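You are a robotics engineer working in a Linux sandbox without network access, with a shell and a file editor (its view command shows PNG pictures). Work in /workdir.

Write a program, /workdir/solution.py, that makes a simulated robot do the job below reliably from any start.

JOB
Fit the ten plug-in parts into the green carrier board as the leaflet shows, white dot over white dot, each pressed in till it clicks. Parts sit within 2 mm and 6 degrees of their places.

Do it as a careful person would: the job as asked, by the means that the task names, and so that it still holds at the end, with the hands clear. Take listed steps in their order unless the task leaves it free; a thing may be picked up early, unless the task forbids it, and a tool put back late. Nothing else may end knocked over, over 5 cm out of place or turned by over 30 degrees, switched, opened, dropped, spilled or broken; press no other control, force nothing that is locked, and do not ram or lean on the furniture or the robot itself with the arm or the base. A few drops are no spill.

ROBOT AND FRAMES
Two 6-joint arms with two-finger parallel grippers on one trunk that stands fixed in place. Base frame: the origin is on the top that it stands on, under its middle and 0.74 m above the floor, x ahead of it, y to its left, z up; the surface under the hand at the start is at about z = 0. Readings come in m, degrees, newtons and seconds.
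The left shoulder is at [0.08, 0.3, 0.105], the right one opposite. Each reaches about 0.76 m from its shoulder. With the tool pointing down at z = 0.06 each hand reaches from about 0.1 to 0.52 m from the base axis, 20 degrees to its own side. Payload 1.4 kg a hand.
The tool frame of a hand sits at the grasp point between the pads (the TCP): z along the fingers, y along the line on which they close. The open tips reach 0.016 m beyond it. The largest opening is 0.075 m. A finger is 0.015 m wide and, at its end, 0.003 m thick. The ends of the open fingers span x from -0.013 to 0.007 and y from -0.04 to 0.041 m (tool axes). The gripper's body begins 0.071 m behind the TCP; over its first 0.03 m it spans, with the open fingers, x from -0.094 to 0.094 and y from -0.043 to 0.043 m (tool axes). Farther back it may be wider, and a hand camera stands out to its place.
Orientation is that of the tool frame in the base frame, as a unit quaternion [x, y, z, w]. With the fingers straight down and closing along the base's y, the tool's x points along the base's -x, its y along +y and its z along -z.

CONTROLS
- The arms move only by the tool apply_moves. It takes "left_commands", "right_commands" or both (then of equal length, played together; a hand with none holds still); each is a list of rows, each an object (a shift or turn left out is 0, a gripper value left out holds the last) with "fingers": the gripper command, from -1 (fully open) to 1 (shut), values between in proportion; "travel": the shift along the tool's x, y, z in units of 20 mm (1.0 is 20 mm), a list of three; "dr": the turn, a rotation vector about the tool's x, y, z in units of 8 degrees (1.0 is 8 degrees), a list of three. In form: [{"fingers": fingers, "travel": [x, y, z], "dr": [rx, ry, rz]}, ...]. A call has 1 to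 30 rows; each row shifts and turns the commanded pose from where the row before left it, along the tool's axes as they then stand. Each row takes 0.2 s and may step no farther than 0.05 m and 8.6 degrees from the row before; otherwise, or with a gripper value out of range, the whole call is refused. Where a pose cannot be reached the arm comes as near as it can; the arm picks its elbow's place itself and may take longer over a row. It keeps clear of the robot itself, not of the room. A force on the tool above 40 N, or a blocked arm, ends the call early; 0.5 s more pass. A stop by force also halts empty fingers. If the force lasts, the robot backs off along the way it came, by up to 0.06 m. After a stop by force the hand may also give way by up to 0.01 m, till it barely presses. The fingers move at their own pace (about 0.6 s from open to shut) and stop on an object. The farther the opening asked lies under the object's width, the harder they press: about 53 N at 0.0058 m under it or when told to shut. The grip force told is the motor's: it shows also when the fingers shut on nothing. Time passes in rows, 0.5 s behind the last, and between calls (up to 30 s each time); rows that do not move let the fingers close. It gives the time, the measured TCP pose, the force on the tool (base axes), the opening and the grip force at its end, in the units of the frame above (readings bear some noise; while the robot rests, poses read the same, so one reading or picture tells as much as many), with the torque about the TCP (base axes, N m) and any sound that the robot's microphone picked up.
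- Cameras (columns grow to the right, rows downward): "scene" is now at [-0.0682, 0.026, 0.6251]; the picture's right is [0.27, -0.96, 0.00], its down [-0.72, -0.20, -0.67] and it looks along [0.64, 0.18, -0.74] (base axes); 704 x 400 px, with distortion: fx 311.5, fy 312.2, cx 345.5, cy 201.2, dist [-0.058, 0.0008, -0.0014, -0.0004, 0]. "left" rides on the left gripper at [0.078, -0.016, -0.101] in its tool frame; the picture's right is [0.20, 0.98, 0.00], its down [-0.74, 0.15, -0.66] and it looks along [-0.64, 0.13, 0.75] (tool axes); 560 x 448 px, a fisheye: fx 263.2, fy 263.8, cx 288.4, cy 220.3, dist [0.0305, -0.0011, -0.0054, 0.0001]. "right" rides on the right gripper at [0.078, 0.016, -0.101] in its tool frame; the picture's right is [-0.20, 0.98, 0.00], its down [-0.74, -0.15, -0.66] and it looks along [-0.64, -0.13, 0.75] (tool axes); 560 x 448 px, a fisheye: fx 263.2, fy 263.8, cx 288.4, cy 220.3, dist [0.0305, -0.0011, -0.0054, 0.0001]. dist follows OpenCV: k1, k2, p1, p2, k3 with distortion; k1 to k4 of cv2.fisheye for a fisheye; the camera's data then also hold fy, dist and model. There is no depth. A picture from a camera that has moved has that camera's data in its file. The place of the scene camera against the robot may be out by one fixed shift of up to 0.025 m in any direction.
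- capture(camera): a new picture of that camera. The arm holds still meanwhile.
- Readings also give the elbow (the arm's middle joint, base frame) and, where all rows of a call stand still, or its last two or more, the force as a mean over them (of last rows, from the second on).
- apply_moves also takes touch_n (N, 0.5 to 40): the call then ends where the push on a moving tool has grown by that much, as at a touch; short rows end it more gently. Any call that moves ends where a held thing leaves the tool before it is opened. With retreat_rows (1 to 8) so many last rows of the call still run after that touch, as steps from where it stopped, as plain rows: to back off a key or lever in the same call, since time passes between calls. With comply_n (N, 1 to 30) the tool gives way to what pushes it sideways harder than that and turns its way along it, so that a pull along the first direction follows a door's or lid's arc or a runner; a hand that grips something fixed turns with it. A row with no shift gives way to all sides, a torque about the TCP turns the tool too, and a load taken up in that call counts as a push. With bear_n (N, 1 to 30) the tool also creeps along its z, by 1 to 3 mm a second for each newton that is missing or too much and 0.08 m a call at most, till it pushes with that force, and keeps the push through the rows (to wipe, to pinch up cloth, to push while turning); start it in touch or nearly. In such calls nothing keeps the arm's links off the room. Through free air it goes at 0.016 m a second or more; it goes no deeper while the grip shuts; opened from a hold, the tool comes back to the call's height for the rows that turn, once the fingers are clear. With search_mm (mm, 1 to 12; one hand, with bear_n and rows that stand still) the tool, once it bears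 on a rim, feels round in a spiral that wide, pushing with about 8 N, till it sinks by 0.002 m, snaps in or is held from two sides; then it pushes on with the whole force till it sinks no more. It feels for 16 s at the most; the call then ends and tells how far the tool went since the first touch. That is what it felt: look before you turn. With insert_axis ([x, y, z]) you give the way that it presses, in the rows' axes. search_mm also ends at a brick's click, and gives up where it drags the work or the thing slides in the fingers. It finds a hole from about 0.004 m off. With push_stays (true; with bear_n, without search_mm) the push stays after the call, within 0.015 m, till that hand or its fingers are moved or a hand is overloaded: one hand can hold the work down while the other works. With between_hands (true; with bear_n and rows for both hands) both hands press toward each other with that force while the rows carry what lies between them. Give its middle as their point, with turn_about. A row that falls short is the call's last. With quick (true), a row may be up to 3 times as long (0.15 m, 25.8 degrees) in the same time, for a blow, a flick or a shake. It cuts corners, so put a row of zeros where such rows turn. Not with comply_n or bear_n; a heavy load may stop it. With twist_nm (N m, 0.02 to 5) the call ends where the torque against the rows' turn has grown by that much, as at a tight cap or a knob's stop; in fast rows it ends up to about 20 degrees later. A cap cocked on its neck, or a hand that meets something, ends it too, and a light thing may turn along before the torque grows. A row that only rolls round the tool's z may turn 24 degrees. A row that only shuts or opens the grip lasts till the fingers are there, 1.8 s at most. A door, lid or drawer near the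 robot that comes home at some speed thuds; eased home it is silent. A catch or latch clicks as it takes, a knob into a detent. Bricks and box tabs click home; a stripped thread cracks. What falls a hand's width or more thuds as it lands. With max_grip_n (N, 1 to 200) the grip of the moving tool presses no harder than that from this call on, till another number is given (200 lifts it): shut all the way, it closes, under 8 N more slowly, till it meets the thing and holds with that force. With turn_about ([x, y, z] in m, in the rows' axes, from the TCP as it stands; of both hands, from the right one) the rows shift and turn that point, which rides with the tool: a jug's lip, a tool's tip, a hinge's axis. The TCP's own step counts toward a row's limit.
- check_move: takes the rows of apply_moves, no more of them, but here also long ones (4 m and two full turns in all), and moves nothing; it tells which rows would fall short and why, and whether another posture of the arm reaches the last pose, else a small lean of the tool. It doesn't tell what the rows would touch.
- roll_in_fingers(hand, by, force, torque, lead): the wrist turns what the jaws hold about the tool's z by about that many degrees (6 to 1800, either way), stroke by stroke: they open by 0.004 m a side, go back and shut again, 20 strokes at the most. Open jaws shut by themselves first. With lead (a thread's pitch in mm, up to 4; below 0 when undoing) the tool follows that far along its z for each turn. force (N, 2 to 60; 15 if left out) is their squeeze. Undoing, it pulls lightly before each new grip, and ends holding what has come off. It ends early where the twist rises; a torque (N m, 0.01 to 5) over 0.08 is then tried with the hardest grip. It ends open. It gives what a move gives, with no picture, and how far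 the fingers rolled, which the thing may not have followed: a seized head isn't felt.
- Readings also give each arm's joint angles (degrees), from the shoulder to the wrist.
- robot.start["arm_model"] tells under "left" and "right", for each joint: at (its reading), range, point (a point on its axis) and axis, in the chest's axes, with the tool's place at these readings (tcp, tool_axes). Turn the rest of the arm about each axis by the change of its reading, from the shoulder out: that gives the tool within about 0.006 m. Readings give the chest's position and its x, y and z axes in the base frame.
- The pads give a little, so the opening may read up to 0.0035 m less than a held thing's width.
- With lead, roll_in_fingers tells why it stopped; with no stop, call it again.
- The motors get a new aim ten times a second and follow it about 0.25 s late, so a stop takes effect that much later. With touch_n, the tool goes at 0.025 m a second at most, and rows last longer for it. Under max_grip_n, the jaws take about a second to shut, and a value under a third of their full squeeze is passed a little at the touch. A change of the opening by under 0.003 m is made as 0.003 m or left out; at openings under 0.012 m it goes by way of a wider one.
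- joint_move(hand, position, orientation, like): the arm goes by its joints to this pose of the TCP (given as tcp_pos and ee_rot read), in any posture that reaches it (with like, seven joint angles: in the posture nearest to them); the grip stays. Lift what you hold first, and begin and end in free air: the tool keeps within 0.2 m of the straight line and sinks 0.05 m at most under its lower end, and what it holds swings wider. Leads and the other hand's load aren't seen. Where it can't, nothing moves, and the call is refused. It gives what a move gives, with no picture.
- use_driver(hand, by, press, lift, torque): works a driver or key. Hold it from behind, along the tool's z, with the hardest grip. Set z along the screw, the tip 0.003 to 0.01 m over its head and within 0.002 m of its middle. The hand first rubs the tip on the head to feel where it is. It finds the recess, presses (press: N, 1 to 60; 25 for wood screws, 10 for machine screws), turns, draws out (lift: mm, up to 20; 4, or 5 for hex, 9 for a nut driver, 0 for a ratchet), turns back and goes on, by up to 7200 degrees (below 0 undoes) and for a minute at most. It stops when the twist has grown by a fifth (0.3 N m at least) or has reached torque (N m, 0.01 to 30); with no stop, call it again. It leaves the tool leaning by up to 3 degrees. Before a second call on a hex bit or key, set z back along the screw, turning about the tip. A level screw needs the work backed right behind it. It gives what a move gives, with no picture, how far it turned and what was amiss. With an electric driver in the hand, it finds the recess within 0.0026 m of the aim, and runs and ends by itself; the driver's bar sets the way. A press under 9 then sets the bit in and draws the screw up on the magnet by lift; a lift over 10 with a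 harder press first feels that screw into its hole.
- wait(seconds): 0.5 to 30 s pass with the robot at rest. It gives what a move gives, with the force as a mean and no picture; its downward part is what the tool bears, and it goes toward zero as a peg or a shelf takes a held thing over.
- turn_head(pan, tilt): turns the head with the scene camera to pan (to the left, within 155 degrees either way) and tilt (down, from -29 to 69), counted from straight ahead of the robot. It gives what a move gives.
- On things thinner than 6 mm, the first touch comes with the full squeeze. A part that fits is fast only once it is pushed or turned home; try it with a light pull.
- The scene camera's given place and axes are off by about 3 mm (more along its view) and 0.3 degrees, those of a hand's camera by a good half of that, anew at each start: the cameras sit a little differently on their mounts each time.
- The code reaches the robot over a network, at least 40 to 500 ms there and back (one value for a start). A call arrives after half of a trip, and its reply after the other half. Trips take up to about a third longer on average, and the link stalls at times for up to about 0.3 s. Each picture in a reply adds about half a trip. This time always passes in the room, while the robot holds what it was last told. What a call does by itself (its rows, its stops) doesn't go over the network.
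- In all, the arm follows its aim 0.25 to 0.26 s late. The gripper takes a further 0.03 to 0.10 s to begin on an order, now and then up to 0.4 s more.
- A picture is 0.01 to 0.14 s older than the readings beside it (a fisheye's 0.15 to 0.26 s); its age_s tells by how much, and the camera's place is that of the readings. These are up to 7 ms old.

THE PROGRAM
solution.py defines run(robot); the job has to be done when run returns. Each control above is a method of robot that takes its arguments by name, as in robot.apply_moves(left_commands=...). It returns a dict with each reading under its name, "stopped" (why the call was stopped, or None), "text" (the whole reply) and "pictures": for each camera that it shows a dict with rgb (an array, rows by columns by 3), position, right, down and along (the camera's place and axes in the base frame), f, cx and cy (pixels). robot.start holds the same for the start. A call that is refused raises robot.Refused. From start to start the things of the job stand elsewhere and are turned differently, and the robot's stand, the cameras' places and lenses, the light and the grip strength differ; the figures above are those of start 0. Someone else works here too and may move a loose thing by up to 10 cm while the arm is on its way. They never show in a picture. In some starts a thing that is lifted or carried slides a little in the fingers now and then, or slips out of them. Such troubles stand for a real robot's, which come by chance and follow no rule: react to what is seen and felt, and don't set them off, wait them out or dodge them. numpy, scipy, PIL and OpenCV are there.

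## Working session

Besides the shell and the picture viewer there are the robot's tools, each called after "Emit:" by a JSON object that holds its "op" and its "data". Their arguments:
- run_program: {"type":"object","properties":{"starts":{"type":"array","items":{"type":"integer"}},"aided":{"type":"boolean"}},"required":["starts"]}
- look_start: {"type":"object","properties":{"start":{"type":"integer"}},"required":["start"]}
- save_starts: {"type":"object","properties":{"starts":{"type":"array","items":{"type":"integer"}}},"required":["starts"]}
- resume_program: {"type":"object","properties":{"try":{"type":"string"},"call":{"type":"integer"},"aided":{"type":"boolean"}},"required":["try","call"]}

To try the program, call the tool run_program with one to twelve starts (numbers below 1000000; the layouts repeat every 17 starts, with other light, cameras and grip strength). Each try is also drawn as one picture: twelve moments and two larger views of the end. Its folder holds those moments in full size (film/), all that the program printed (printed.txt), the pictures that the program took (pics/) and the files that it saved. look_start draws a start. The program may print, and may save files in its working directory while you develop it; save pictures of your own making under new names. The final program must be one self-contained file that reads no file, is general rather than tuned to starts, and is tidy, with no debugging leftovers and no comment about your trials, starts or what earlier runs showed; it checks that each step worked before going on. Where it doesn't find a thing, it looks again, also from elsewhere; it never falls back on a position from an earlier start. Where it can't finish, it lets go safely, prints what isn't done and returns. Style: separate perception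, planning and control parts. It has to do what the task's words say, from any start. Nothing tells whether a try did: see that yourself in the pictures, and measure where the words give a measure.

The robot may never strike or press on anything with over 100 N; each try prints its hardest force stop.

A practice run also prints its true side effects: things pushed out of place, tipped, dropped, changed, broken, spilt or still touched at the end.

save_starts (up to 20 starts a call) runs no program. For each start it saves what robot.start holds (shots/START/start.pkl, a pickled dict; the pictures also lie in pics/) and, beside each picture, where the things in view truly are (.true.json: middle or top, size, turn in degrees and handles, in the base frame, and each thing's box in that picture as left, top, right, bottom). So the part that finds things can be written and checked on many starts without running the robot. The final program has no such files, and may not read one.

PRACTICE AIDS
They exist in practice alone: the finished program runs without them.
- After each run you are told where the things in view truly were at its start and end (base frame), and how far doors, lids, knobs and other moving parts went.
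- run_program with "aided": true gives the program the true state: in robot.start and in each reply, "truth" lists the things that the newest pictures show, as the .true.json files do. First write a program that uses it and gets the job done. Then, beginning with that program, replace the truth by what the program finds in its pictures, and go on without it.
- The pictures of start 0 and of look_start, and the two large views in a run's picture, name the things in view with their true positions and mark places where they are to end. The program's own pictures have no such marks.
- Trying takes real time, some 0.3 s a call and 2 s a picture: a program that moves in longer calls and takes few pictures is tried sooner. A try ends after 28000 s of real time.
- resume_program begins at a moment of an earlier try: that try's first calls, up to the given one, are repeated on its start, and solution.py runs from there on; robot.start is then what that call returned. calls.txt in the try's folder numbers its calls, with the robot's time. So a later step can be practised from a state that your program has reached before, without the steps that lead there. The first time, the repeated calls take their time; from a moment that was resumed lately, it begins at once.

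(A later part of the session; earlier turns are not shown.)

View /workdir/runs/019_start6/film.png

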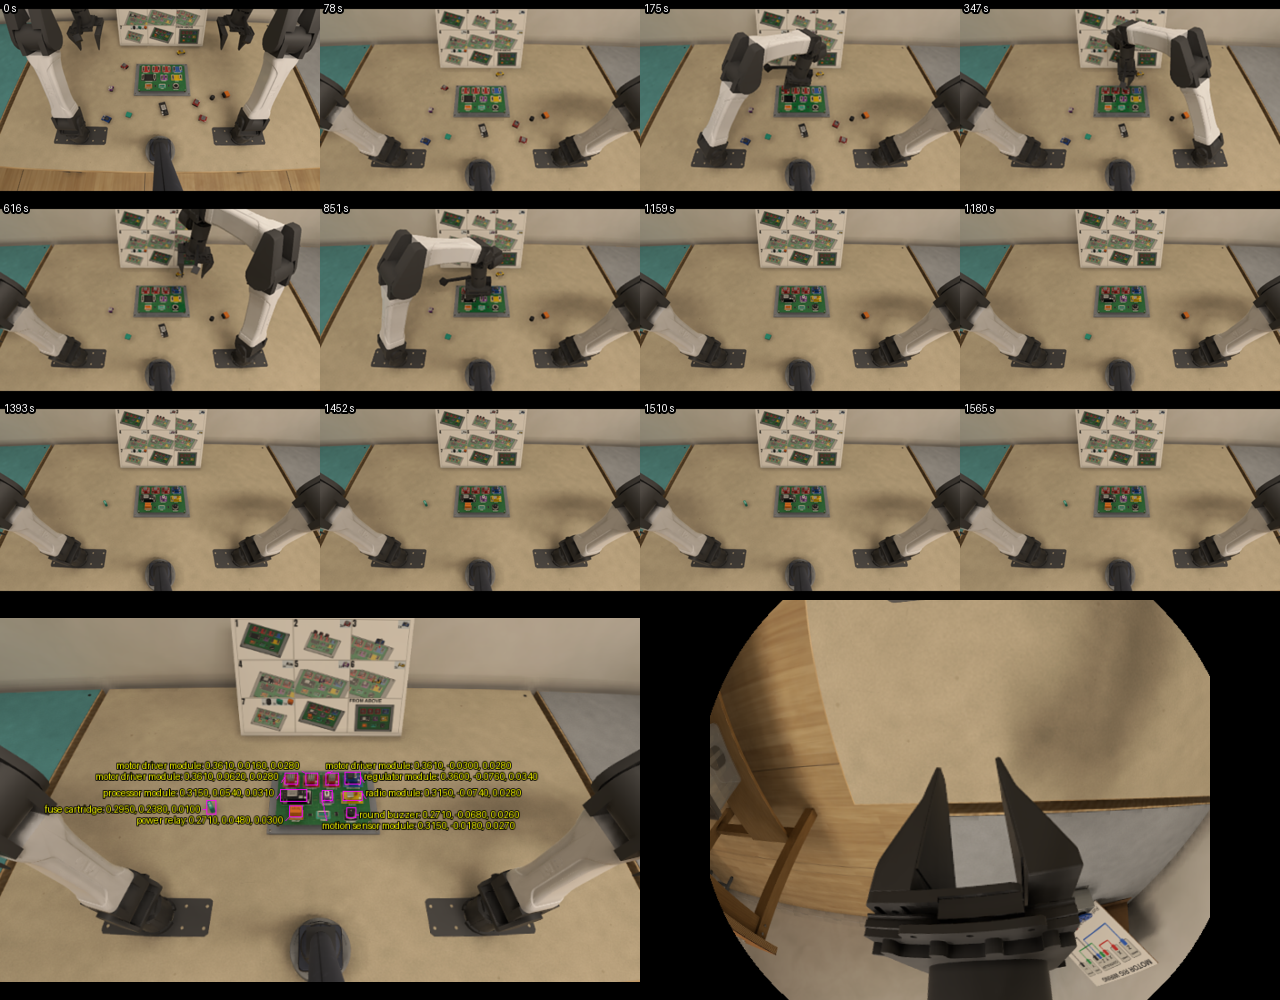

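```bash
cd /workdir && ls && ls src dev runs && wc -l src/*.py && cat build.py && cat src/0_head.py src/a_geometry.py src/a_kinematics.py
```

```text
build.py
dev
old
pics
runs
shots
solution.py
src
start0
tmp
dev:
P_buzzer.pkl
P_driver.pkl
P_f.pkl
P_fuse.pkl
P_processor.pkl
P_radio.pkl
P_regulator.pkl
P_relay.pkl
P_sensor.pkl
__pycache__
bP.pkl
bP2.pkl
base.py
board0.pkl
board1.pkl
board10.pkl
board11.pkl
board12.pkl
board13.pkl
board14.pkl
board15.pkl
board16.pkl
board2.pkl
board3.pkl
board4.pkl
board5.pkl
board6.pkl
board7.pkl
board8.pkl
board9.pkl
boardfit.py
bposes.pkl
bposes2.pkl
bposes2.py
br.py
br2.py
br3.log
br3.py
cal.py
cal2.py
cal3.py
chk.pkl
debug.py
exp.py
fing.log
fing.py
kin0.py
lib.py
ov.py
partfit.py
plan_test.py
pposes.pkl
pr.py
pr1.log
pr2.log
show.py
t1.py
t10.py
t11.py
t12.py
t2.py
t20.py
t21.py
t22.py
t23.py
t24.py
t25.py
t26.py
t3.py
t4.py
t5.py
t6.py
t7.py
t8.py
t9.py
truth.py
vis.py
x_creep.py
x_drift.py
x_fric.py
x_ins.py

runs:
002_start1
003_start6
004_start6
005_start6
006_start4
007_start6
008_start6
009_start6
010_start6
011_start6
012_start6
013_start6
014_start6
015_start6
016_start6
017_start23
018_start23
019_start6

src:
0_head.py
a_geometry.py
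a_kinematics.py
b_solids.py
b_things.py
c_render.py
d_views.py
d_z_finding.py
e_room.py
e_z_plans.py
f_control.py
g_job.py
   14 src/0_head.py
   74 src/a_geometry.py
   77 src/a_kinematics.py
   83 src/b_solids.py
  171 src/b_things.py
  260 src/c_render.py
  200 src/d_views.py
  154 src/d_z_finding.py
  130 src/e_room.py
  226 src/e_z_plans.py
  170 src/f_control.py
  382 src/g_job.py
 1941 total
import glob, re, sys
parts=[open(f).read().strip('\n') for f in sorted(glob.glob('/workdir/src/*.py'))]
text='\n\n\n'.join(parts)+'\n'
out='/workdir/solution.py'
if sys.argv[1]=='final':
    text=''.join(l for l in text.splitlines(True) if not l.rstrip().endswith('# DEBUG')).replace("except Setback as setback:","except Setback:")
    out=sys.argv[2] if len(sys.argv)>2 else out
else:
    text='import os; os.environ.setdefault("OPENBLAS_NUM_THREADS","1")\n'+text+open('/workdir/dev/debug.py').read()
    if len(sys.argv)>2: text+='\n'+open(sys.argv[2]).read()
open(out,'w').write(text)
compile(text,'solution','exec'); print(len(text.splitlines()),'lines')
"""Fits the ten plug-in parts into the green carrier board."""

import itertools
import re
from collections import namedtuple
from contextlib import suppress
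from functools import cached_property, lru_cache

import cv2
import numpy as np
from scipy import sparse
from scipy.optimize import least_squares
from scipy.spatial import ConvexHull
from scipy.spatial.transform import Rotation
# =============================================================================
# GEOMETRY
# =============================================================================

rad, deg, inv, norm = np.radians, np.degrees, np.linalg.inv, np.linalg.norm
MM = 0.001
X, Y, Z = range(3)
UP = np.array([0.0, 0.0, 1.0])


def frame(rotation=np.eye(3), at=(0, 0, 0)):
    pose = np.eye(4)
    pose[:3, :3], pose[:3, 3] = rotation, at
    return pose


def shift(x, y, z):
    return frame(at=(x, y, z))


def spin(axis, angle, at=(0, 0, 0)):
    """A frame turned about one of the axes; many frames for many angles."""
    pose = np.zeros(np.shape(angle) + (4, 4))
    i, j = (axis + 1) % 3, (axis + 2) % 3
    pose[..., axis, axis] = pose[..., 3, 3] = 1
    pose[..., i, i] = pose[..., j, j] = np.cos(angle)
    pose[..., j, i], pose[..., i, j], pose[..., :3, 3] = np.sin(angle), -np.sin(angle), at
    return pose


def place_of(pose):
    return pose[..., :3, 3]


def carry(pose, points):
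    """Points taken from a frame into its parent; one set of them for each of many frames."""
    offset = place_of(pose) if pose.ndim == 2 else place_of(pose)[..., None, :]
    return np.asarray(points, float) @ np.swapaxes(pose[..., :3, :3], -1, -2) + offset


def nudge(pose, twist):
    """The pose after a shift and a turn in its own axes."""
    return pose @ frame(cv2.Rodrigues(np.asarray(twist[3:], float))[0], twist[:3])


def twist_between(a, b):
    step = inv(a) @ b
    return np.concatenate([place_of(step), Rotation.from_matrix(step[..., :3, :3]).as_rotvec()], -1)


def blend(a, b, share):
    return nudge(a, twist_between(a, b) * share)


def gap_between(a, b):
    """The distance and the angle between two poses."""
    twist = twist_between(a, b)
    return norm(twist[:3]), norm(twist[3:])


def raised(pose, height):
    return shift(0, 0, height) @ pose


def heading(pose):
    return np.arctan2(pose[1, 0], pose[0, 0])


def unit(vector):
    return np.asarray(vector, float) / norm(vector)


def span(a, b, spacing):
    return np.linspace(a, b, 2 + int(norm(np.subtract(a, b)) / spacing))
# =============================================================================
# MODELS: the arms
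# =============================================================================

SIDES = {"left": -1, "right": 1}
JOINT_LIMITS = rad([[-148, 173], [-88, 118], [2, 175], [-88, 88], [2, 178], [-118, 118]])
UPPER_ARM, FOREARM, ELBOW_BEND = 0.264, np.hypot(0.06, 0.245), np.arctan2(0.06, 0.245)
WRIST_TO_TCP = np.array([0.044, 0.0, 0.1663])
TIP = 0.0163              # how far the fingertips reach beyond the TCP
FULL_OPENING = 0.075


def tool_at(at, yaw, pitch=0.0):
    """Fingers down, the camera on the side away from yaw; a pitch above 0 lowers the camera."""
    return spin(Z, yaw, at) @ spin(Y, np.pi - pitch)


def pitch_of(tool):
    return np.arctan2(-tool[..., Z, X], -tool[..., Z, Z])


class Arm:
    """One arm's kinematics. 'Read' poses are those that the robot reckons, 'true' ones are calibrated."""

    def __init__(self, name):
        self.name, self.side = name, SIDES[name]
        self.foot = np.array([0.06, -0.3 * self.side, 0.105])
        right = unit([-self.side * 0.203, 0.979, 0])
        along = unit(np.cross(right, np.cross([-0.643, -self.side * 0.133, 0.754], right)))
        self.mount = frame(np.array([right, np.cross(along, right), along]).T, (0.078, self.side * 0.016, -0.101))
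        self.joint_errors, self.tool_error = np.zeros(6), np.eye(4)

    def links(self, joints):
        """The frames of the shoulder, the elbow, the two wrist joints and the tool."""
        q = np.moveaxis(joints, -1, 0)
        shoulder = spin(Z, self.side * q[0], self.foot) @ spin(Y, q[1], (0.02, 0, 0))
        elbow = shoulder @ spin(Y, q[2], (0, 0, UPPER_ARM))
        wrist = elbow @ spin(Y, q[3], (-0.06, 0, 0.245))
        roll = wrist @ spin(X, self.side * (q[4] - np.pi / 2), (0, 0, 0.074)) @ spin(Z, self.side * q[5])
        return shoulder, elbow, wrist, roll, roll @ shift(*WRIST_TO_TCP)

    def read_pose(self, joints):
        return self.links(joints)[-1]

    def true_pose(self, joints):
        return self.read_pose(joints + self.joint_errors) @ self.tool_error

    def read_joints(self, pose):
        """The joint angles for a read pose, whatever their limits; NaN where it is too far."""
        x, y, z = np.moveaxis(place_of(pose) - pose[..., :3, :3] @ WRIST_TO_TCP - self.foot, -1, 0)
        yaw = np.arctan2(y, x)
        turn = spin(Z, -yaw) @ pose
        pitch = np.arctan2(turn[..., X, Z], turn[..., Z, Z]) % (2 * np.pi)
        out, up = np.hypot(x, y) - 0.02 - 0.074 * np.sin(pitch), z - 0.074 * np.cos(pitch)
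        cosine = (out ** 2 + up ** 2 - UPPER_ARM ** 2 - FOREARM ** 2) / (2 * UPPER_ARM * FOREARM)
        bend = np.arccos(np.where(np.abs(cosine) < 0.97, cosine, np.nan))
        shoulder = np.arctan2(out, up) - np.arctan2(FOREARM * np.sin(bend), UPPER_ARM + FOREARM * cosine)
        return np.stack([self.side * yaw, shoulder, bend + ELBOW_BEND, pitch - shoulder - bend - ELBOW_BEND,
                         np.pi / 2 - self.side * np.arcsin(np.clip(turn[..., Y, Z], -1, 1)),
                         self.side * np.arctan2(turn[..., Y, X], turn[..., Y, Y])], -1)

    def joints_for(self, pose):
        """The joint readings at which the tool truly has this pose."""
        return self.read_joints(pose @ inv(self.tool_error)) - self.joint_errors

    def posture(self, swing, reach, height, roll=0.0):
        """Joint angles with the fingers about down, at some reach from the arm's foot."""
        joints = self.read_joints(tool_at((self.foot[X] + reach, self.foot[Y], height), 0))
        return within_limits(joints + (swing, 0, 0, 0, 0, roll))


def limit_margin(joints):
    return np.nan_to_num(np.minimum(joints - JOINT_LIMITS[:, 0], JOINT_LIMITS[:, 1] - joints).min(-1), nan=-1.0)


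def within_limits(joints, margin=rad(2)):
    return np.clip(joints, JOINT_LIMITS[:, 0] + margin, JOINT_LIMITS[:, 1] - margin)
```

```bash
cd /workdir && cat src/b_solids.py src/b_things.py src/c_render.py
```

```text
# =============================================================================
# MODELS: the shapes of the board, the parts and the fingers (sizes in mm)
# =============================================================================

class Solid:
    """A convex body given by its planes, perhaps with a convex hollow that is open at the top."""

    def __init__(self, planes, faces, low, high):
        self.planes, self.faces = np.asarray(planes, float), np.asarray(faces, np.int16)
        self.low, self.high = np.asarray(low, float), np.asarray(high, float)
        self.hollow = None


def facing(normal):
    """Which of the six sides a normal points to, and that side's direction."""
    side = int(np.argmax(np.r_[normal, np.negative(normal)]))
    return side, np.vstack([np.eye(3), -np.eye(3)])[side]


class Model:
    """Solids whose faces have an expected colour, relative to that of the table."""

    def __init__(self):
        self.solids, self.tags, self._looks = [], {}, []

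    def _face(self, name, material, side, normal):
        """The number of a face. Faces of one name, material and side share their colour."""
        if (name, material, side) not in self.tags:
            self.tags[name, material, side] = len(self._looks)
            self._looks.append((*MATERIALS[material], normal))
        return self.tags[name, material, side]

    def colours(self, up):
        """The faces' colours under a light from above, which is given in the model's axes."""
        top, side, normal = self.looks
        return side + (top - side) * np.maximum(normal @ up, 0)[:, None]

    def _prism(self, name, material, normals, offsets, z, low, high):
        planes = [(*n, 0, d * MM) for n, d in zip(normals, offsets)] + [(0, 0, 1, z[1] * MM), (0, 0, -1, -z[0] * MM)]
        printed = z[1] - z[0] < 0.3
        faces = [self._face(name, material, *facing(UP if printed else plane[:3])) for plane in planes]
        return Solid(planes, faces, np.r_[low, z[0]] * MM, np.r_[high, z[1]] * MM)

    def _block(self, name, material, at, size, z):
        low, high = np.subtract(at, np.divide(size, 2)), np.add(at, np.divide(size, 2))
        return self._prism(name, material, [(1, 0), (-1, 0), (0, 1), (0, -1)],
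                           [high[0], -low[0], high[1], -low[1]], z, low, high)

    def _disc(self, name, material, at, radius, z):
        count = 20 if radius > 4 else 10
        angles = np.arange(count) * 2 * np.pi / count
        normals = np.c_[np.cos(angles), np.sin(angles)]
        offsets = normals @ at + radius * (1 - 1.6 / count ** 2)
        return self._prism(name, material, normals, offsets, z, np.subtract(at, radius), np.add(at, radius))

    def _shape(self, name, material, at, size, z):
        return (self._block if np.ndim(size) else self._disc)(name, material, at, size, z)

    def add(self, name, material, at, size, z):
        """A block (size: length and width) or an upright cylinder (size: radius) between two heights."""
        self.solids.append(self._shape(name, material, at, size, z))
        return self

    def hollow(self, name, lining, floor, at, size, bottom):
        """Hollows out the last solid from its top down to the given height."""
        outer = self.solids[-1]
        outer.hollow = self._shape(name, lining, at, size, (bottom, outer.high[2] / MM + 0.01))
        outer.hollow.faces[-1] = self._face(name, floor, "floor", UP)

    def add_hull(self, name, material, corners):
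        corners = np.asarray(corners, float) * MM
        planes = np.unique(ConvexHull(corners).equations.round(7), axis=0) * (1, 1, 1, -1)
        faces = [self._face(name, material, *facing(plane[:3])) for plane in planes]
        self.solids.append(Solid(planes, faces, corners.min(0), corners.max(0)))
        return self

    def done(self):
        grid = np.array(list(itertools.product((0, 0.25, 0.5, 0.75, 1), (0, 0.25, 0.5, 0.75, 1), (0, 1))))
        self.probes = np.array([s.low + grid * (s.high - s.low) for s in self.solids])
        self.looks = np.array(self._looks).transpose(1, 0, 2)
        self.low, self.high = self.probes.min((0, 1)), self.probes.max((0, 1))
        self.middle, self.outline = (self.low + self.high) / 2, self.low + grid * (self.high - self.low)
        return self
# Colours of a material's upward and sideways faces, as multiples of the table's colour.
MATERIALS = {
    "green": ((0.22, 0.62, 0.42), (0.15, 0.40, 0.28)),
    "grey": ((0.62, 0.70, 0.95), (0.40, 0.45, 0.60)),
    "white": ((1.20, 1.33, 1.65), (0.75, 0.82, 0.98)),
    "print": ((0.75, 1.00, 1.10), (0.75, 1.00, 1.10)),
    "lining": ((0.50, 0.55, 0.65), (0.50, 0.55, 0.65)),
    "dark": ((0.15, 0.17, 0.20), (0.13, 0.14, 0.16)),
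    "black": ((0.25, 0.28, 0.36), (0.15, 0.17, 0.21)),
    "red": ((0.92, 0.25, 0.30), (0.60, 0.15, 0.18)),
    "blue": ((0.32, 0.62, 1.35), (0.12, 0.25, 0.65)),
    "navy": ((0.18, 0.40, 1.10), (0.10, 0.22, 0.60)),
    "purple": ((0.65, 0.32, 1.10), (0.40, 0.18, 0.70)),
    "yellow": ((1.15, 1.05, 0.20), (0.75, 0.65, 0.10)),
    "orange": ((1.25, 0.72, 0.25), (0.85, 0.45, 0.14)),
    "teal": ((0.25, 0.95, 1.00), (0.12, 0.55, 0.55)),
    "metal": ((0.90, 1.00, 1.25), (0.65, 0.70, 0.82)),
    "copper": ((0.70, 0.35, 0.18), (0.55, 0.26, 0.12)),
    "finger": ((0.27, 0.30, 0.38), (0.27, 0.30, 0.38)),
}

BOARD_HEIGHT = 0.018      # top of the green board over the table
SOCKET_HEIGHT = 5.7
SOCKET_WALL = 2.2

# Plug-in modules: length and width. Each has a long header at -x, a short one and the dot at +x.
MODULES = {"driver": (28, 24), "regulator": (34, 22), "processor": (56, 26), "sensor": (22, 18), "radio": (38, 20)}

# The board's places in the order of the leaflet: part, middle, field colour, label width.
# The board's x runs to the right along its rows, its y from the buzzer's row to the drivers'.
Place = namedtuple("Place", "kind at colour label")
PLACES = [Place(*place) for place in (
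    ("driver", (-71.8, 44.8), "red", 24), ("driver", (-25.8, 44.8), "red", 24), ("driver", (20.1, 44.8), "red", 24),
    ("regulator", (69.0, 44.8), "blue", 31),
    ("processor", (-57.9, -1.0), "black", 32),
    ("sensor", (8.15, -1.0), "purple", 20.5),
    ("radio", (64.1, -1.0), "yellow", 16),
    ("relay", (-58.0, -44.95), "orange", 17), ("fuse", (0.1, -44.95), "teal", 13), ("buzzer", (58.1, -44.95), "black", 21))]


def seat_on_board(place):
    return shift(*np.multiply(PLACES[place].at, MM), 0)


@lru_cache(None)
def board_model():
    model = Model()
    model.add("plate", "grey", (0, 0), (237, 170.5), (-BOARD_HEIGHT / MM, -11))
    model.add("board", "green", (0, 0), (203.7, 141), (-1.6, 0))

    def socket(name, at, size, floor):
        model.add(name, "white", at, np.add(size, SOCKET_WALL * (1 + np.ndim(size))), (0, SOCKET_HEIGHT))
        model.hollow(name, "lining", floor, at, size, 0.3)

    for index, (kind, (x, y), colour, label) in enumerate(PLACES):
        if kind in MODULES:
            length, width = MODULES[kind]
            field, end = (length + 8.8, width + 8.8), length / 2 - 2.5
            socket((index, "long"), (x - end, y), (5.3, width + 0.25), "dark")
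            socket((index, "short"), (x + end, y + 3), (5.3, width - 5.75), "dark")
            model.add((index, "dot"), "white", (x + end, y - width / 2 + 1.27), 2.43, (0, 0.1))
        else:
            field, size = {"relay": ((29, 23), (20.2, 14.2)), "fuse": ((29, 18), (20.2, 9.2)),
                           "buzzer": ((27, 27), 9.3)}[kind]
            socket(index, (x, y), size, colour)
        model.add("outline", "white", (x, y), np.add(field, 1), (0, 0.03))
        model.add(index, colour, (x, y), field, (0, 0.06))
        model.add("label", "print", (x, y - field[1] / 2 - 3.4), (label, 3.7), (0, 0.03))
    return model.done()


# ---- The parts. Each has its origin under the middle of its plug, and the board's axes once it is seated.

HEADER_HEIGHT, PCB_TOP = 7.2, 8.8
PLUGS = {"relay": (24, 18, 25), "fuse": (22, 10, 20), "buzzer": (18, 18, 17)}
PCB_COLOURS = {"driver": "red", "regulator": "navy", "processor": "black", "sensor": "purple", "radio": "yellow"}

# What stands on each module: material, middle, size or radius, height over the PCB.
COMPONENTS = {
    "driver": [("metal", (0, 0), (15.1, 15.1), 1.6)] + [("metal", (3.4 * i, 0), (1.55, 15.1), 11.8) for i in range(-2, 3)],
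    "regulator": [("black", (-4.7, 0.5), (11.2, 11.2), 7.7), ("metal", (5.9, 4.8), 3.7, 10.7),
                  ("metal", (5.9, -4.7), 3.7, 10.7)],
    "processor": [("metal", (-2.4, 0.2), (22.2, 17.7), 3.2), ("metal", (16.4, -9), (8, 6.5), 3.7),
                  ("black", (16, 4.4), (7.3, 6.4), 1.2)],
    "sensor": [("white", (0, 0), (9.5, 13.6), 8.8)],
    "radio": [("metal", (-3.9, 0.5), (14, 14.8), 3), ("copper", (9.8, 1.8), 2.5, 11)],
}


@lru_cache(None)
def part_model(kind):
    model = Model()
    if kind == "buzzer":
        return model.add("body", "black", (0, 0), 8.75, (0, 17)).add("hole", "metal", (0, 0), 1.4, (17, 17.1)).done()
    if kind in PLUGS:
        length, width, height = PLUGS[kind]
        plug, body, size = ("black", "orange", (19.7, 13.8)) if kind == "relay" else ("teal", "teal", (19.8, 8.6))
        return model.add("plug", plug, (0, 0), size, (0, 7)).add("body", body, (0, 0), (length, width), (7, height)).done()
    length, width = MODULES[kind]
    model.add("long", "black", (2.5 - length / 2, 0), (5, width - 0.4), (0, HEADER_HEIGHT))
    model.add("short", "black", (length / 2 - 2.5, 3), (5, width - 6.4), (0, HEADER_HEIGHT))
    model.add("pcb", PCB_COLOURS[kind], (0, 0), (length, width), (HEADER_HEIGHT, PCB_TOP))
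    model.add("dot", "white", (length / 2 - 3, 3 - width / 2), 2.5, (PCB_TOP, PCB_TOP + 0.15))
    for index, (material, at, size, height) in enumerate(COMPONENTS[kind]):
        model.add(index if kind != "driver" else index > 0, material, at, size, (PCB_TOP, PCB_TOP + height))
    if kind == "sensor":
        top = PCB_TOP + COMPONENTS[kind][0][3]
        model.add("arrow", "dark", (0, -1.8), (2, 6), (top, top + 0.1))
        model.add_hull("arrow", "dark", [(x, y, z) for x, y in ((-3.3, 0.5), (3.3, 0.5), (0, 5.5)) for z in (top, top + 0.1)])
    return model.done()


# How many ways round a part fits its socket.
SYMMETRY = {**dict.fromkeys(MODULES, 1), "relay": 2, "fuse": 2, "buzzer": 12}

# Grips from above: the direction of closing, width, height of the fingertips, whether they leave the socket free.
TOP_GRIPS = {
    "driver": [(0, 15.1, 11.5, True), (90, 15.1, 11.5, True)],
    "sensor": [(0, 9.5, 10.8, True), (90, 13.6, 10.8, True)],
    "regulator": [(0, 34, 3.5, False), (90, 22, 4.5, True)],
    "processor": [(0, 56, 3.5, False), (90, 26, 4, True)],
    "radio": [(0, 38, 3.5, False), (90, 20, 4, True)],
    "relay": [(0, 24, 13, True), (90, 18, 13, True)],
    "fuse": [(0, 22, 11.5, True), (90, 10, 11.5, True)],
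    "buzzer": [(angle, 17.5, 11, True) for angle in range(0, 180, 30)],
}

# Grips for a part that lies: the axis of closing, width, where the pads go.
SIDE_GRIPS = {
    **{kind: [(X, length, (0, 1, 5.5)), (Y, width, (0, 0, 7))] for kind, (length, width) in MODULES.items()},
    "relay": [(X, 24, (0, 0, 15)), (Y, 18, (0, 0, 15)), (Z, 25, (0, 0, 12.5))],
    "fuse": [(X, 22, (0, 0, 13)), (Y, 10, (0, 0, 13)), (Z, 20, (0, 0, 10))],
    "buzzer": [(X, 18, (0, 0, 8.5)), (Y, 18, (0, 0, 8.5)), (Z, 17, (0, 0, 8.5))],
}


@lru_cache(None)
def resting_faces(kind):
    """The poses of a part that stands, lies on a side, stands on an end or is upside down, over the origin."""
    model, faces = part_model(kind), []
    for turn in [np.eye(4), *spin(X, rad([90, -90])), *spin(Y, rad([90, -90])), spin(X, np.pi)]:
        middle, corners = carry(turn, model.middle), carry(turn, model.outline)
        faces.append(shift(-middle[X], -middle[Y], -corners[:, Z].min()) @ turn)
    return faces


# ---- The gripper, in the tool's frame. A finger's sections: z, back, inner and outer front, inner and outer face.

FINGER_SECTIONS = [(15.7, -4.5, 5.0, 7.1, 0.17, 2.15), (-11.3, -31.9, 12.4, 6.3, 0.7, 7.6), (-50, -56, 20.5, 7, 4.6, 24)]
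FINGER_ROOT = [(-26, -42, 14, 6, 3, 13), (-48, -60, 20, 11, 3, 27), (-75, -70, 22, 20, 2, 27)]


def add_fingers(model, sections, opening):
    rings = [[(back, inner, z), (back, outer, z), (front, inner, z), (corner, outer, z)]
             for z, back, front, corner, inner, outer in sections]
    for side in (-1, 1):
        for upper, lower in zip(rings, rings[1:]):
            model.add_hull(side, "finger", (np.array(upper + lower) + (0, opening / 2, 0)) * (1, side, 1))
    return model


@lru_cache(64)
def finger_model(opening):
    return add_fingers(Model(), FINGER_SECTIONS, opening).done()


@lru_cache(64)
def gripper_bulk(opening):
    """A generous shape round the gripper behind its fingertips."""
    model = add_fingers(Model(), FINGER_ROOT, opening)
    return model.add("body", "finger", (-36, 0), (116, 100), (-200, -63)).done()
# =============================================================================
# PERCEPTION: pictures, drawing the models, fitting them
# =============================================================================

FISHEYE_EDGE = rad(59)    # beyond this angle a hand's picture goes dark
LENS_BLUR = 1.0           # pixels
PIXELS_PER_SAMPLE = 12    # neighbouring pixels that together tell as much as one free sample


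class Picture:
    """One camera picture with its lens model."""

    _ray_tables = {}

    def __init__(self, data):
        self.rgb = np.asarray(data["rgb"], np.float32) / 255
        self.focal = np.array([data["f"], data.get("fy", data["f"])])
        self.centre = np.array([data["cx"], data["cy"]])
        self.dist = np.asarray(data.get("dist", np.zeros(5)), float)
        self.fisheye = data.get("model") == "fisheye"
        u, _, v = np.linalg.svd(np.array([data["right"], data["down"], data["along"]]).T)
        self.given = frame(u @ v, data["position"])
        self.size = self.rgb.shape[1], self.rgb.shape[0]
        self.valid = np.ones(self.rgb.shape[:2], bool)
        if self.fisheye:
            self.valid = self.ray_table(1)[..., 2] > np.cos(FISHEYE_EDGE)

    def project(self, points):
        """Pixels of points that are given in the camera's frame."""
        k = self.dist
        if self.fisheye:
            radius = np.hypot(points[..., 0], points[..., 1]) + 1e-12
            angle = np.minimum(np.arctan2(radius, points[..., 2]), 1.6)
            gain = angle * np.polyval([k[3], k[2], k[1], k[0], 1], angle ** 2) / radius
            flat = points[..., :2] * gain[..., None]
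        else:
            flat = np.clip(points[..., :2] / np.maximum(points[..., 2:], 1e-3), -1.6, 1.6)
            flat = flat + self._distortion(flat)
        return flat * self.focal + self.centre

    def _distortion(self, flat):
        k, x, y = self.dist, flat[..., 0], flat[..., 1]
        r2 = x * x + y * y
        radial = r2 * (k[0] + r2 * (k[1] + r2 * k[4]))
        return np.stack([x * radial + 2 * k[2] * x * y + k[3] * (r2 + 2 * x * x),
                         y * radial + 2 * k[3] * x * y + k[2] * (r2 + 2 * y * y)], -1)

    def rays(self, pixels):
        """Unit rays through pixels, in the camera's frame."""
        k, seen = self.dist, (np.asarray(pixels, float) - self.centre) / self.focal
        if self.fisheye:
            angle = radius = norm(seen, axis=-1, keepdims=True) + 1e-12
            for _ in range(5):
                angle = radius / np.polyval([k[3], k[2], k[1], k[0], 1], angle ** 2)
            return np.concatenate([seen * np.sin(angle) / radius, np.cos(angle)], -1)
        flat = seen
        for _ in range(8):
            flat = seen - self._distortion(flat)
        ray = np.concatenate([flat, np.ones_like(flat[..., :1])], -1)
        return ray / norm(ray, axis=-1, keepdims=True)

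    def ray_table(self, fine):
        """Rays for the whole picture, fine x fine of them to a pixel."""
        key = (fine, self.size, *self.focal, *self.centre, *self.dist)
        if key not in self._ray_tables:
            axes = [(np.arange(n * fine) + 0.5) / fine - 0.5 for n in self.size]
            rows = [self.rays(np.stack([axes[0], np.full_like(axes[0], y)], -1)) for y in axes[1]]
            self._ray_tables[key] = np.array(rows, np.float32)
        return self._ray_tables[key]

    def window(self, points, margin):
        """The pixel box (left, top, right, bottom) round some points."""
        pixels = self.project(points)
        low = np.clip(np.floor(pixels.min(0)) - margin, 0, self.size)
        high = np.clip(np.ceil(pixels.max(0)) + margin + 1, 0, self.size)
        return tuple(int(v) for v in (*low, *high))

    def pixel_jacobian(self, points):
        step = 1e-5
        return np.stack([self.project(points + step * axis) - self.project(points - step * axis)
                         for axis in np.eye(3)], -1) / (2 * step)


def blur(image, sigma):
    return cv2.GaussianBlur(image, (0, 0), sigma, borderType=cv2.BORDER_REPLICATE) if sigma else image


def grow(mask, pixels):
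    kernel = cv2.getStructuringElement(cv2.MORPH_ELLIPSE, (2 * pixels + 1,) * 2)
    return cv2.dilate(mask.astype(np.uint8), kernel) > 0


def sample(image, pixels):
    pixels = pixels.astype(np.float32)
    return cv2.remap(image, pixels[:, :1], pixels[:, 1:], cv2.INTER_LINEAR,
                     borderMode=cv2.BORDER_REPLICATE)[:, 0]


def extreme(values, rows, pick, better):
    """Per pixel, the least or greatest of some planes' values, and that plane."""
    best, plane = values[rows[0]], np.full(values.shape[1:], rows[0], np.int16)
    for row in rows[1:]:
        plane[better(values[row], best)] = row
        best = pick(best, values[row])
    return best, plane


def cut(planes, camera, rays):
    """Inverse distances at which rays enter and leave a convex body, with the planes met."""
    slack = planes[:, 3] - planes[:, :3] @ camera[:3, 3]
    slack[np.abs(slack) < 1e-7] = 1e-7
    slopes = (planes[:, :3] @ camera[:3, :3] / slack[:, None]).astype(np.float32)
    values = (slopes @ rays.reshape(-1, 3).T).reshape(len(planes), *rays.shape[:2])
    front, back = np.flatnonzero(slack < 0), np.flatnonzero(slack > 0)
    if not len(front):
        nothing = np.zeros(rays.shape[:2], np.float32)
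        return nothing, nothing.astype(np.int16), nothing, values
    enter, plane = extreme(values, front, np.minimum, np.less)
    leave = np.maximum(values[back].max(0), 0) if len(back) else np.zeros_like(enter)
    return enter, plane, leave, (values, back)


class Drawing:
    """Models ray-cast into a window of a picture: which face each ray meets, and how near."""

    def __init__(self, picture, items, window, fine=2):
        self.picture, self.window, self.fine = picture, window, fine
        left, top, right, bottom = window
        self.pixels = np.s_[top:bottom, left:right]
        rays = picture.ray_table(fine)[top * fine:bottom * fine, left * fine:right * fine]
        self.face = np.zeros(rays.shape[:2], np.int16)
        self.nearness = np.zeros(rays.shape[:2], np.float32)
        self.owner = np.concatenate([[-1]] + [np.full(len(m.tags), i) for i, (m, _) in enumerate(items)])
        self.expected = np.vstack([[1, 1, 1]] + [model.colours((picture.given @ pose)[Z, :3]) for model, pose in items],
                                  dtype=np.float32)
        first = 1
        for model, pose in items:
            self._draw(model, pose, rays, first)
            first += len(model.tags)

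    def _draw(self, model, pose, rays, first):
        camera = inv(pose)
        probes = self.picture.project(carry(pose, model.probes)) - self.window[:2]
        limit = rays.shape[1], rays.shape[0]
        low, high = probes.min(1), probes.max(1)
        margin = 1.5 + 0.02 * (high - low).max(1, keepdims=True)
        low = np.clip((low - margin) * self.fine, 0, limit).astype(int)
        high = np.clip((high + margin + 1) * self.fine, 0, limit).astype(int)
        for solid, (x0, y0), (x1, y1) in zip(model.solids, low, high):
            if x1 <= x0 or y1 <= y0:
                continue
            area = np.s_[y0:y1, x0:x1]
            enter, plane, leave, _ = cut(solid.planes, camera, rays[area])
            hit, face = enter > leave, solid.faces[plane]
            if solid.hollow is not None and hit.any():
                mouth, _, wall, (values, back) = cut(solid.hollow.planes, camera, rays[area])
                inside = (mouth >= enter) & (wall < enter)
                plane = extreme(values, back, np.maximum, np.greater)[1]
                enter = np.where(inside, wall, enter)
                face = np.where(inside, solid.hollow.faces[plane], face)
            hit &= enter > self.nearness[area]
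            np.copyto(self.nearness[area], enter, where=hit)
            np.copyto(self.face[area], face + np.int16(first), where=hit)

    def shrink(self, image):
        left, top, right, bottom = self.window
        return cv2.resize(image, (right - left, bottom - top), interpolation=cv2.INTER_AREA)

    def paint(self, colours, sigma):
        return blur(self.shrink(np.take(colours, self.face, axis=0)), sigma)

    def cover(self, item):
        """The share of each pixel that shows one of the items."""
        return self.shrink(np.take((self.owner == item).astype(np.float32), self.face))

    def shares(self):
        """A sparse matrix: the share of each pixel that each face covers."""
        height, width = (n // self.fine for n in self.face.shape)
        faces = self.face.reshape(height, self.fine, width, self.fine).transpose(0, 2, 1, 3).ravel()
        count = self.fine ** 2
        return sparse.csr_matrix((np.full(len(faces), 1 / count, np.float32), faces.astype(np.int32),
                                  np.arange(0, len(faces) + 1, count)), (height * width, len(self.owner)))

    def seen_colours(self, usable, start, trust):
        """The colour of each face as the picture shows it; small faces stay near their start colour."""
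        shares, image = self.shares(), self.picture.rgb[self.pixels]
        weight = usable.astype(np.float32)
        area = (shares.T @ weight.ravel())[:, None]
        colours = start.copy()
        for _ in range(4):
            drawn = blur((shares @ colours).reshape(image.shape), LENS_BLUR)
            error = blur((image - drawn) * weight[..., None], LENS_BLUR)
            colours += (shares.T @ error.reshape(-1, 3) + trust * (start - colours)) / (area + trust)
        return np.clip(colours, 0, 1)

    def nearest_surface(self, reach):
        """For each pixel, the distance to the nearest surface within reach, and the item it belongs to."""
        middle = np.s_[self.fine // 2::self.fine, self.fine // 2::self.fine]
        nearness, owner = self.nearness[middle], self.owner[self.face[middle]]
        kernel = cv2.getStructuringElement(cv2.MORPH_ELLIPSE, (2 * reach + 1,) * 2)
        best, whose = np.zeros_like(nearness), np.full(owner.shape, -1)
        for item in np.unique(owner[owner >= 0]):
            near = cv2.dilate(np.where(owner == item, nearness, 0).astype(np.float32), kernel)
            whose[near > best] = item
            best = np.maximum(best, near)
        return 1 / np.maximum(best, 1e-3), whose


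def band_pass(image, usable, sigma):
    """An image smoothed by sigma, and freed from slow changes of light and of contrast."""
    weight = usable.astype(np.float32)

    def smooth(values, width):
        return blur(values * weight[..., None], width).reshape(values.shape) / (blur(weight, width)[..., None] + 1e-4)

    image = np.maximum(image, 0.01) ** 0.6
    detail = smooth(image, sigma) - 0.85 * smooth(image, 2.5 + 2 * sigma)
    return 0.1 * detail / np.sqrt(smooth((detail ** 2).sum(-1, keepdims=True), 2 + 2 * sigma) + 0.02 ** 2)


class Match:
    """A drawing set against the picture, to pull one of its items into place."""

    def __init__(self, drawing, item, pose, colours, usable, sigma, most=5000):
        picture = self.picture = drawing.picture
        self.corner = np.array(drawing.window[:2])
        self.seen = band_pass(picture.rgb[drawing.pixels], usable, sigma)
        self.drawn = band_pass(drawing.paint(colours, LENS_BLUR), usable, sigma)
        slope = np.stack([cv2.Scharr(self.drawn, cv2.CV_32F, *d) / 32 for d in ((1, 0), (0, 1))], -1)
        reach = int(round(1.5 + sigma))
        distance, whose = drawing.nearest_surface(reach)
        strength = np.sqrt((slope ** 2).sum((2, 3))) * ((whose == item) & ~grow(~usable, reach - 1))
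        rows, cols = np.nonzero(strength > max(0.06 * strength.max(), 1e-3))
        keep = np.s_[::len(rows) // most + 1]
        rows, cols = self.at = rows[keep], cols[keep]
        self.count = len(rows)
        points = picture.ray_table(1)[drawing.pixels][rows, cols] * distance[rows, cols, None]
        self.points = carry(inv(pose), points)
        self.template = self.drawn[rows, cols]
        along = slope[rows, cols] @ (picture.pixel_jacobian(points.astype(float)) @ pose[:3, :3])
        self.jacobian = np.concatenate([along, np.cross(self.points[:, None], along)], -1)

    def residual(self, pose):
        return sample(self.seen, self.picture.project(carry(pose, self.points)) - self.corner) - self.template

    def normal_equations(self, pose):
        """The information matrix and the pull on the item's twist."""
        error = self.residual(pose)
        size = (error ** 2).sum(1)
        scale = max(np.median(size), 1e-4)
        weight = 1 / (scale + size / 3) / PIXELS_PER_SAMPLE
        weighted = (self.jacobian * weight[:, None, None]).reshape(-1, 6)
        return weighted.T @ self.jacobian.reshape(-1, 6), -weighted.T @ error.ravel()

    def agreement(self, pose):
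        """The correlation of drawn and seen, 1 at best."""
        drawn = self.template - self.template.mean(0)
        seen = self.residual(pose) + self.template
        seen -= seen.mean(0)
        return float((drawn * seen).sum() / (norm(drawn) * norm(seen) + 1e-9))
```

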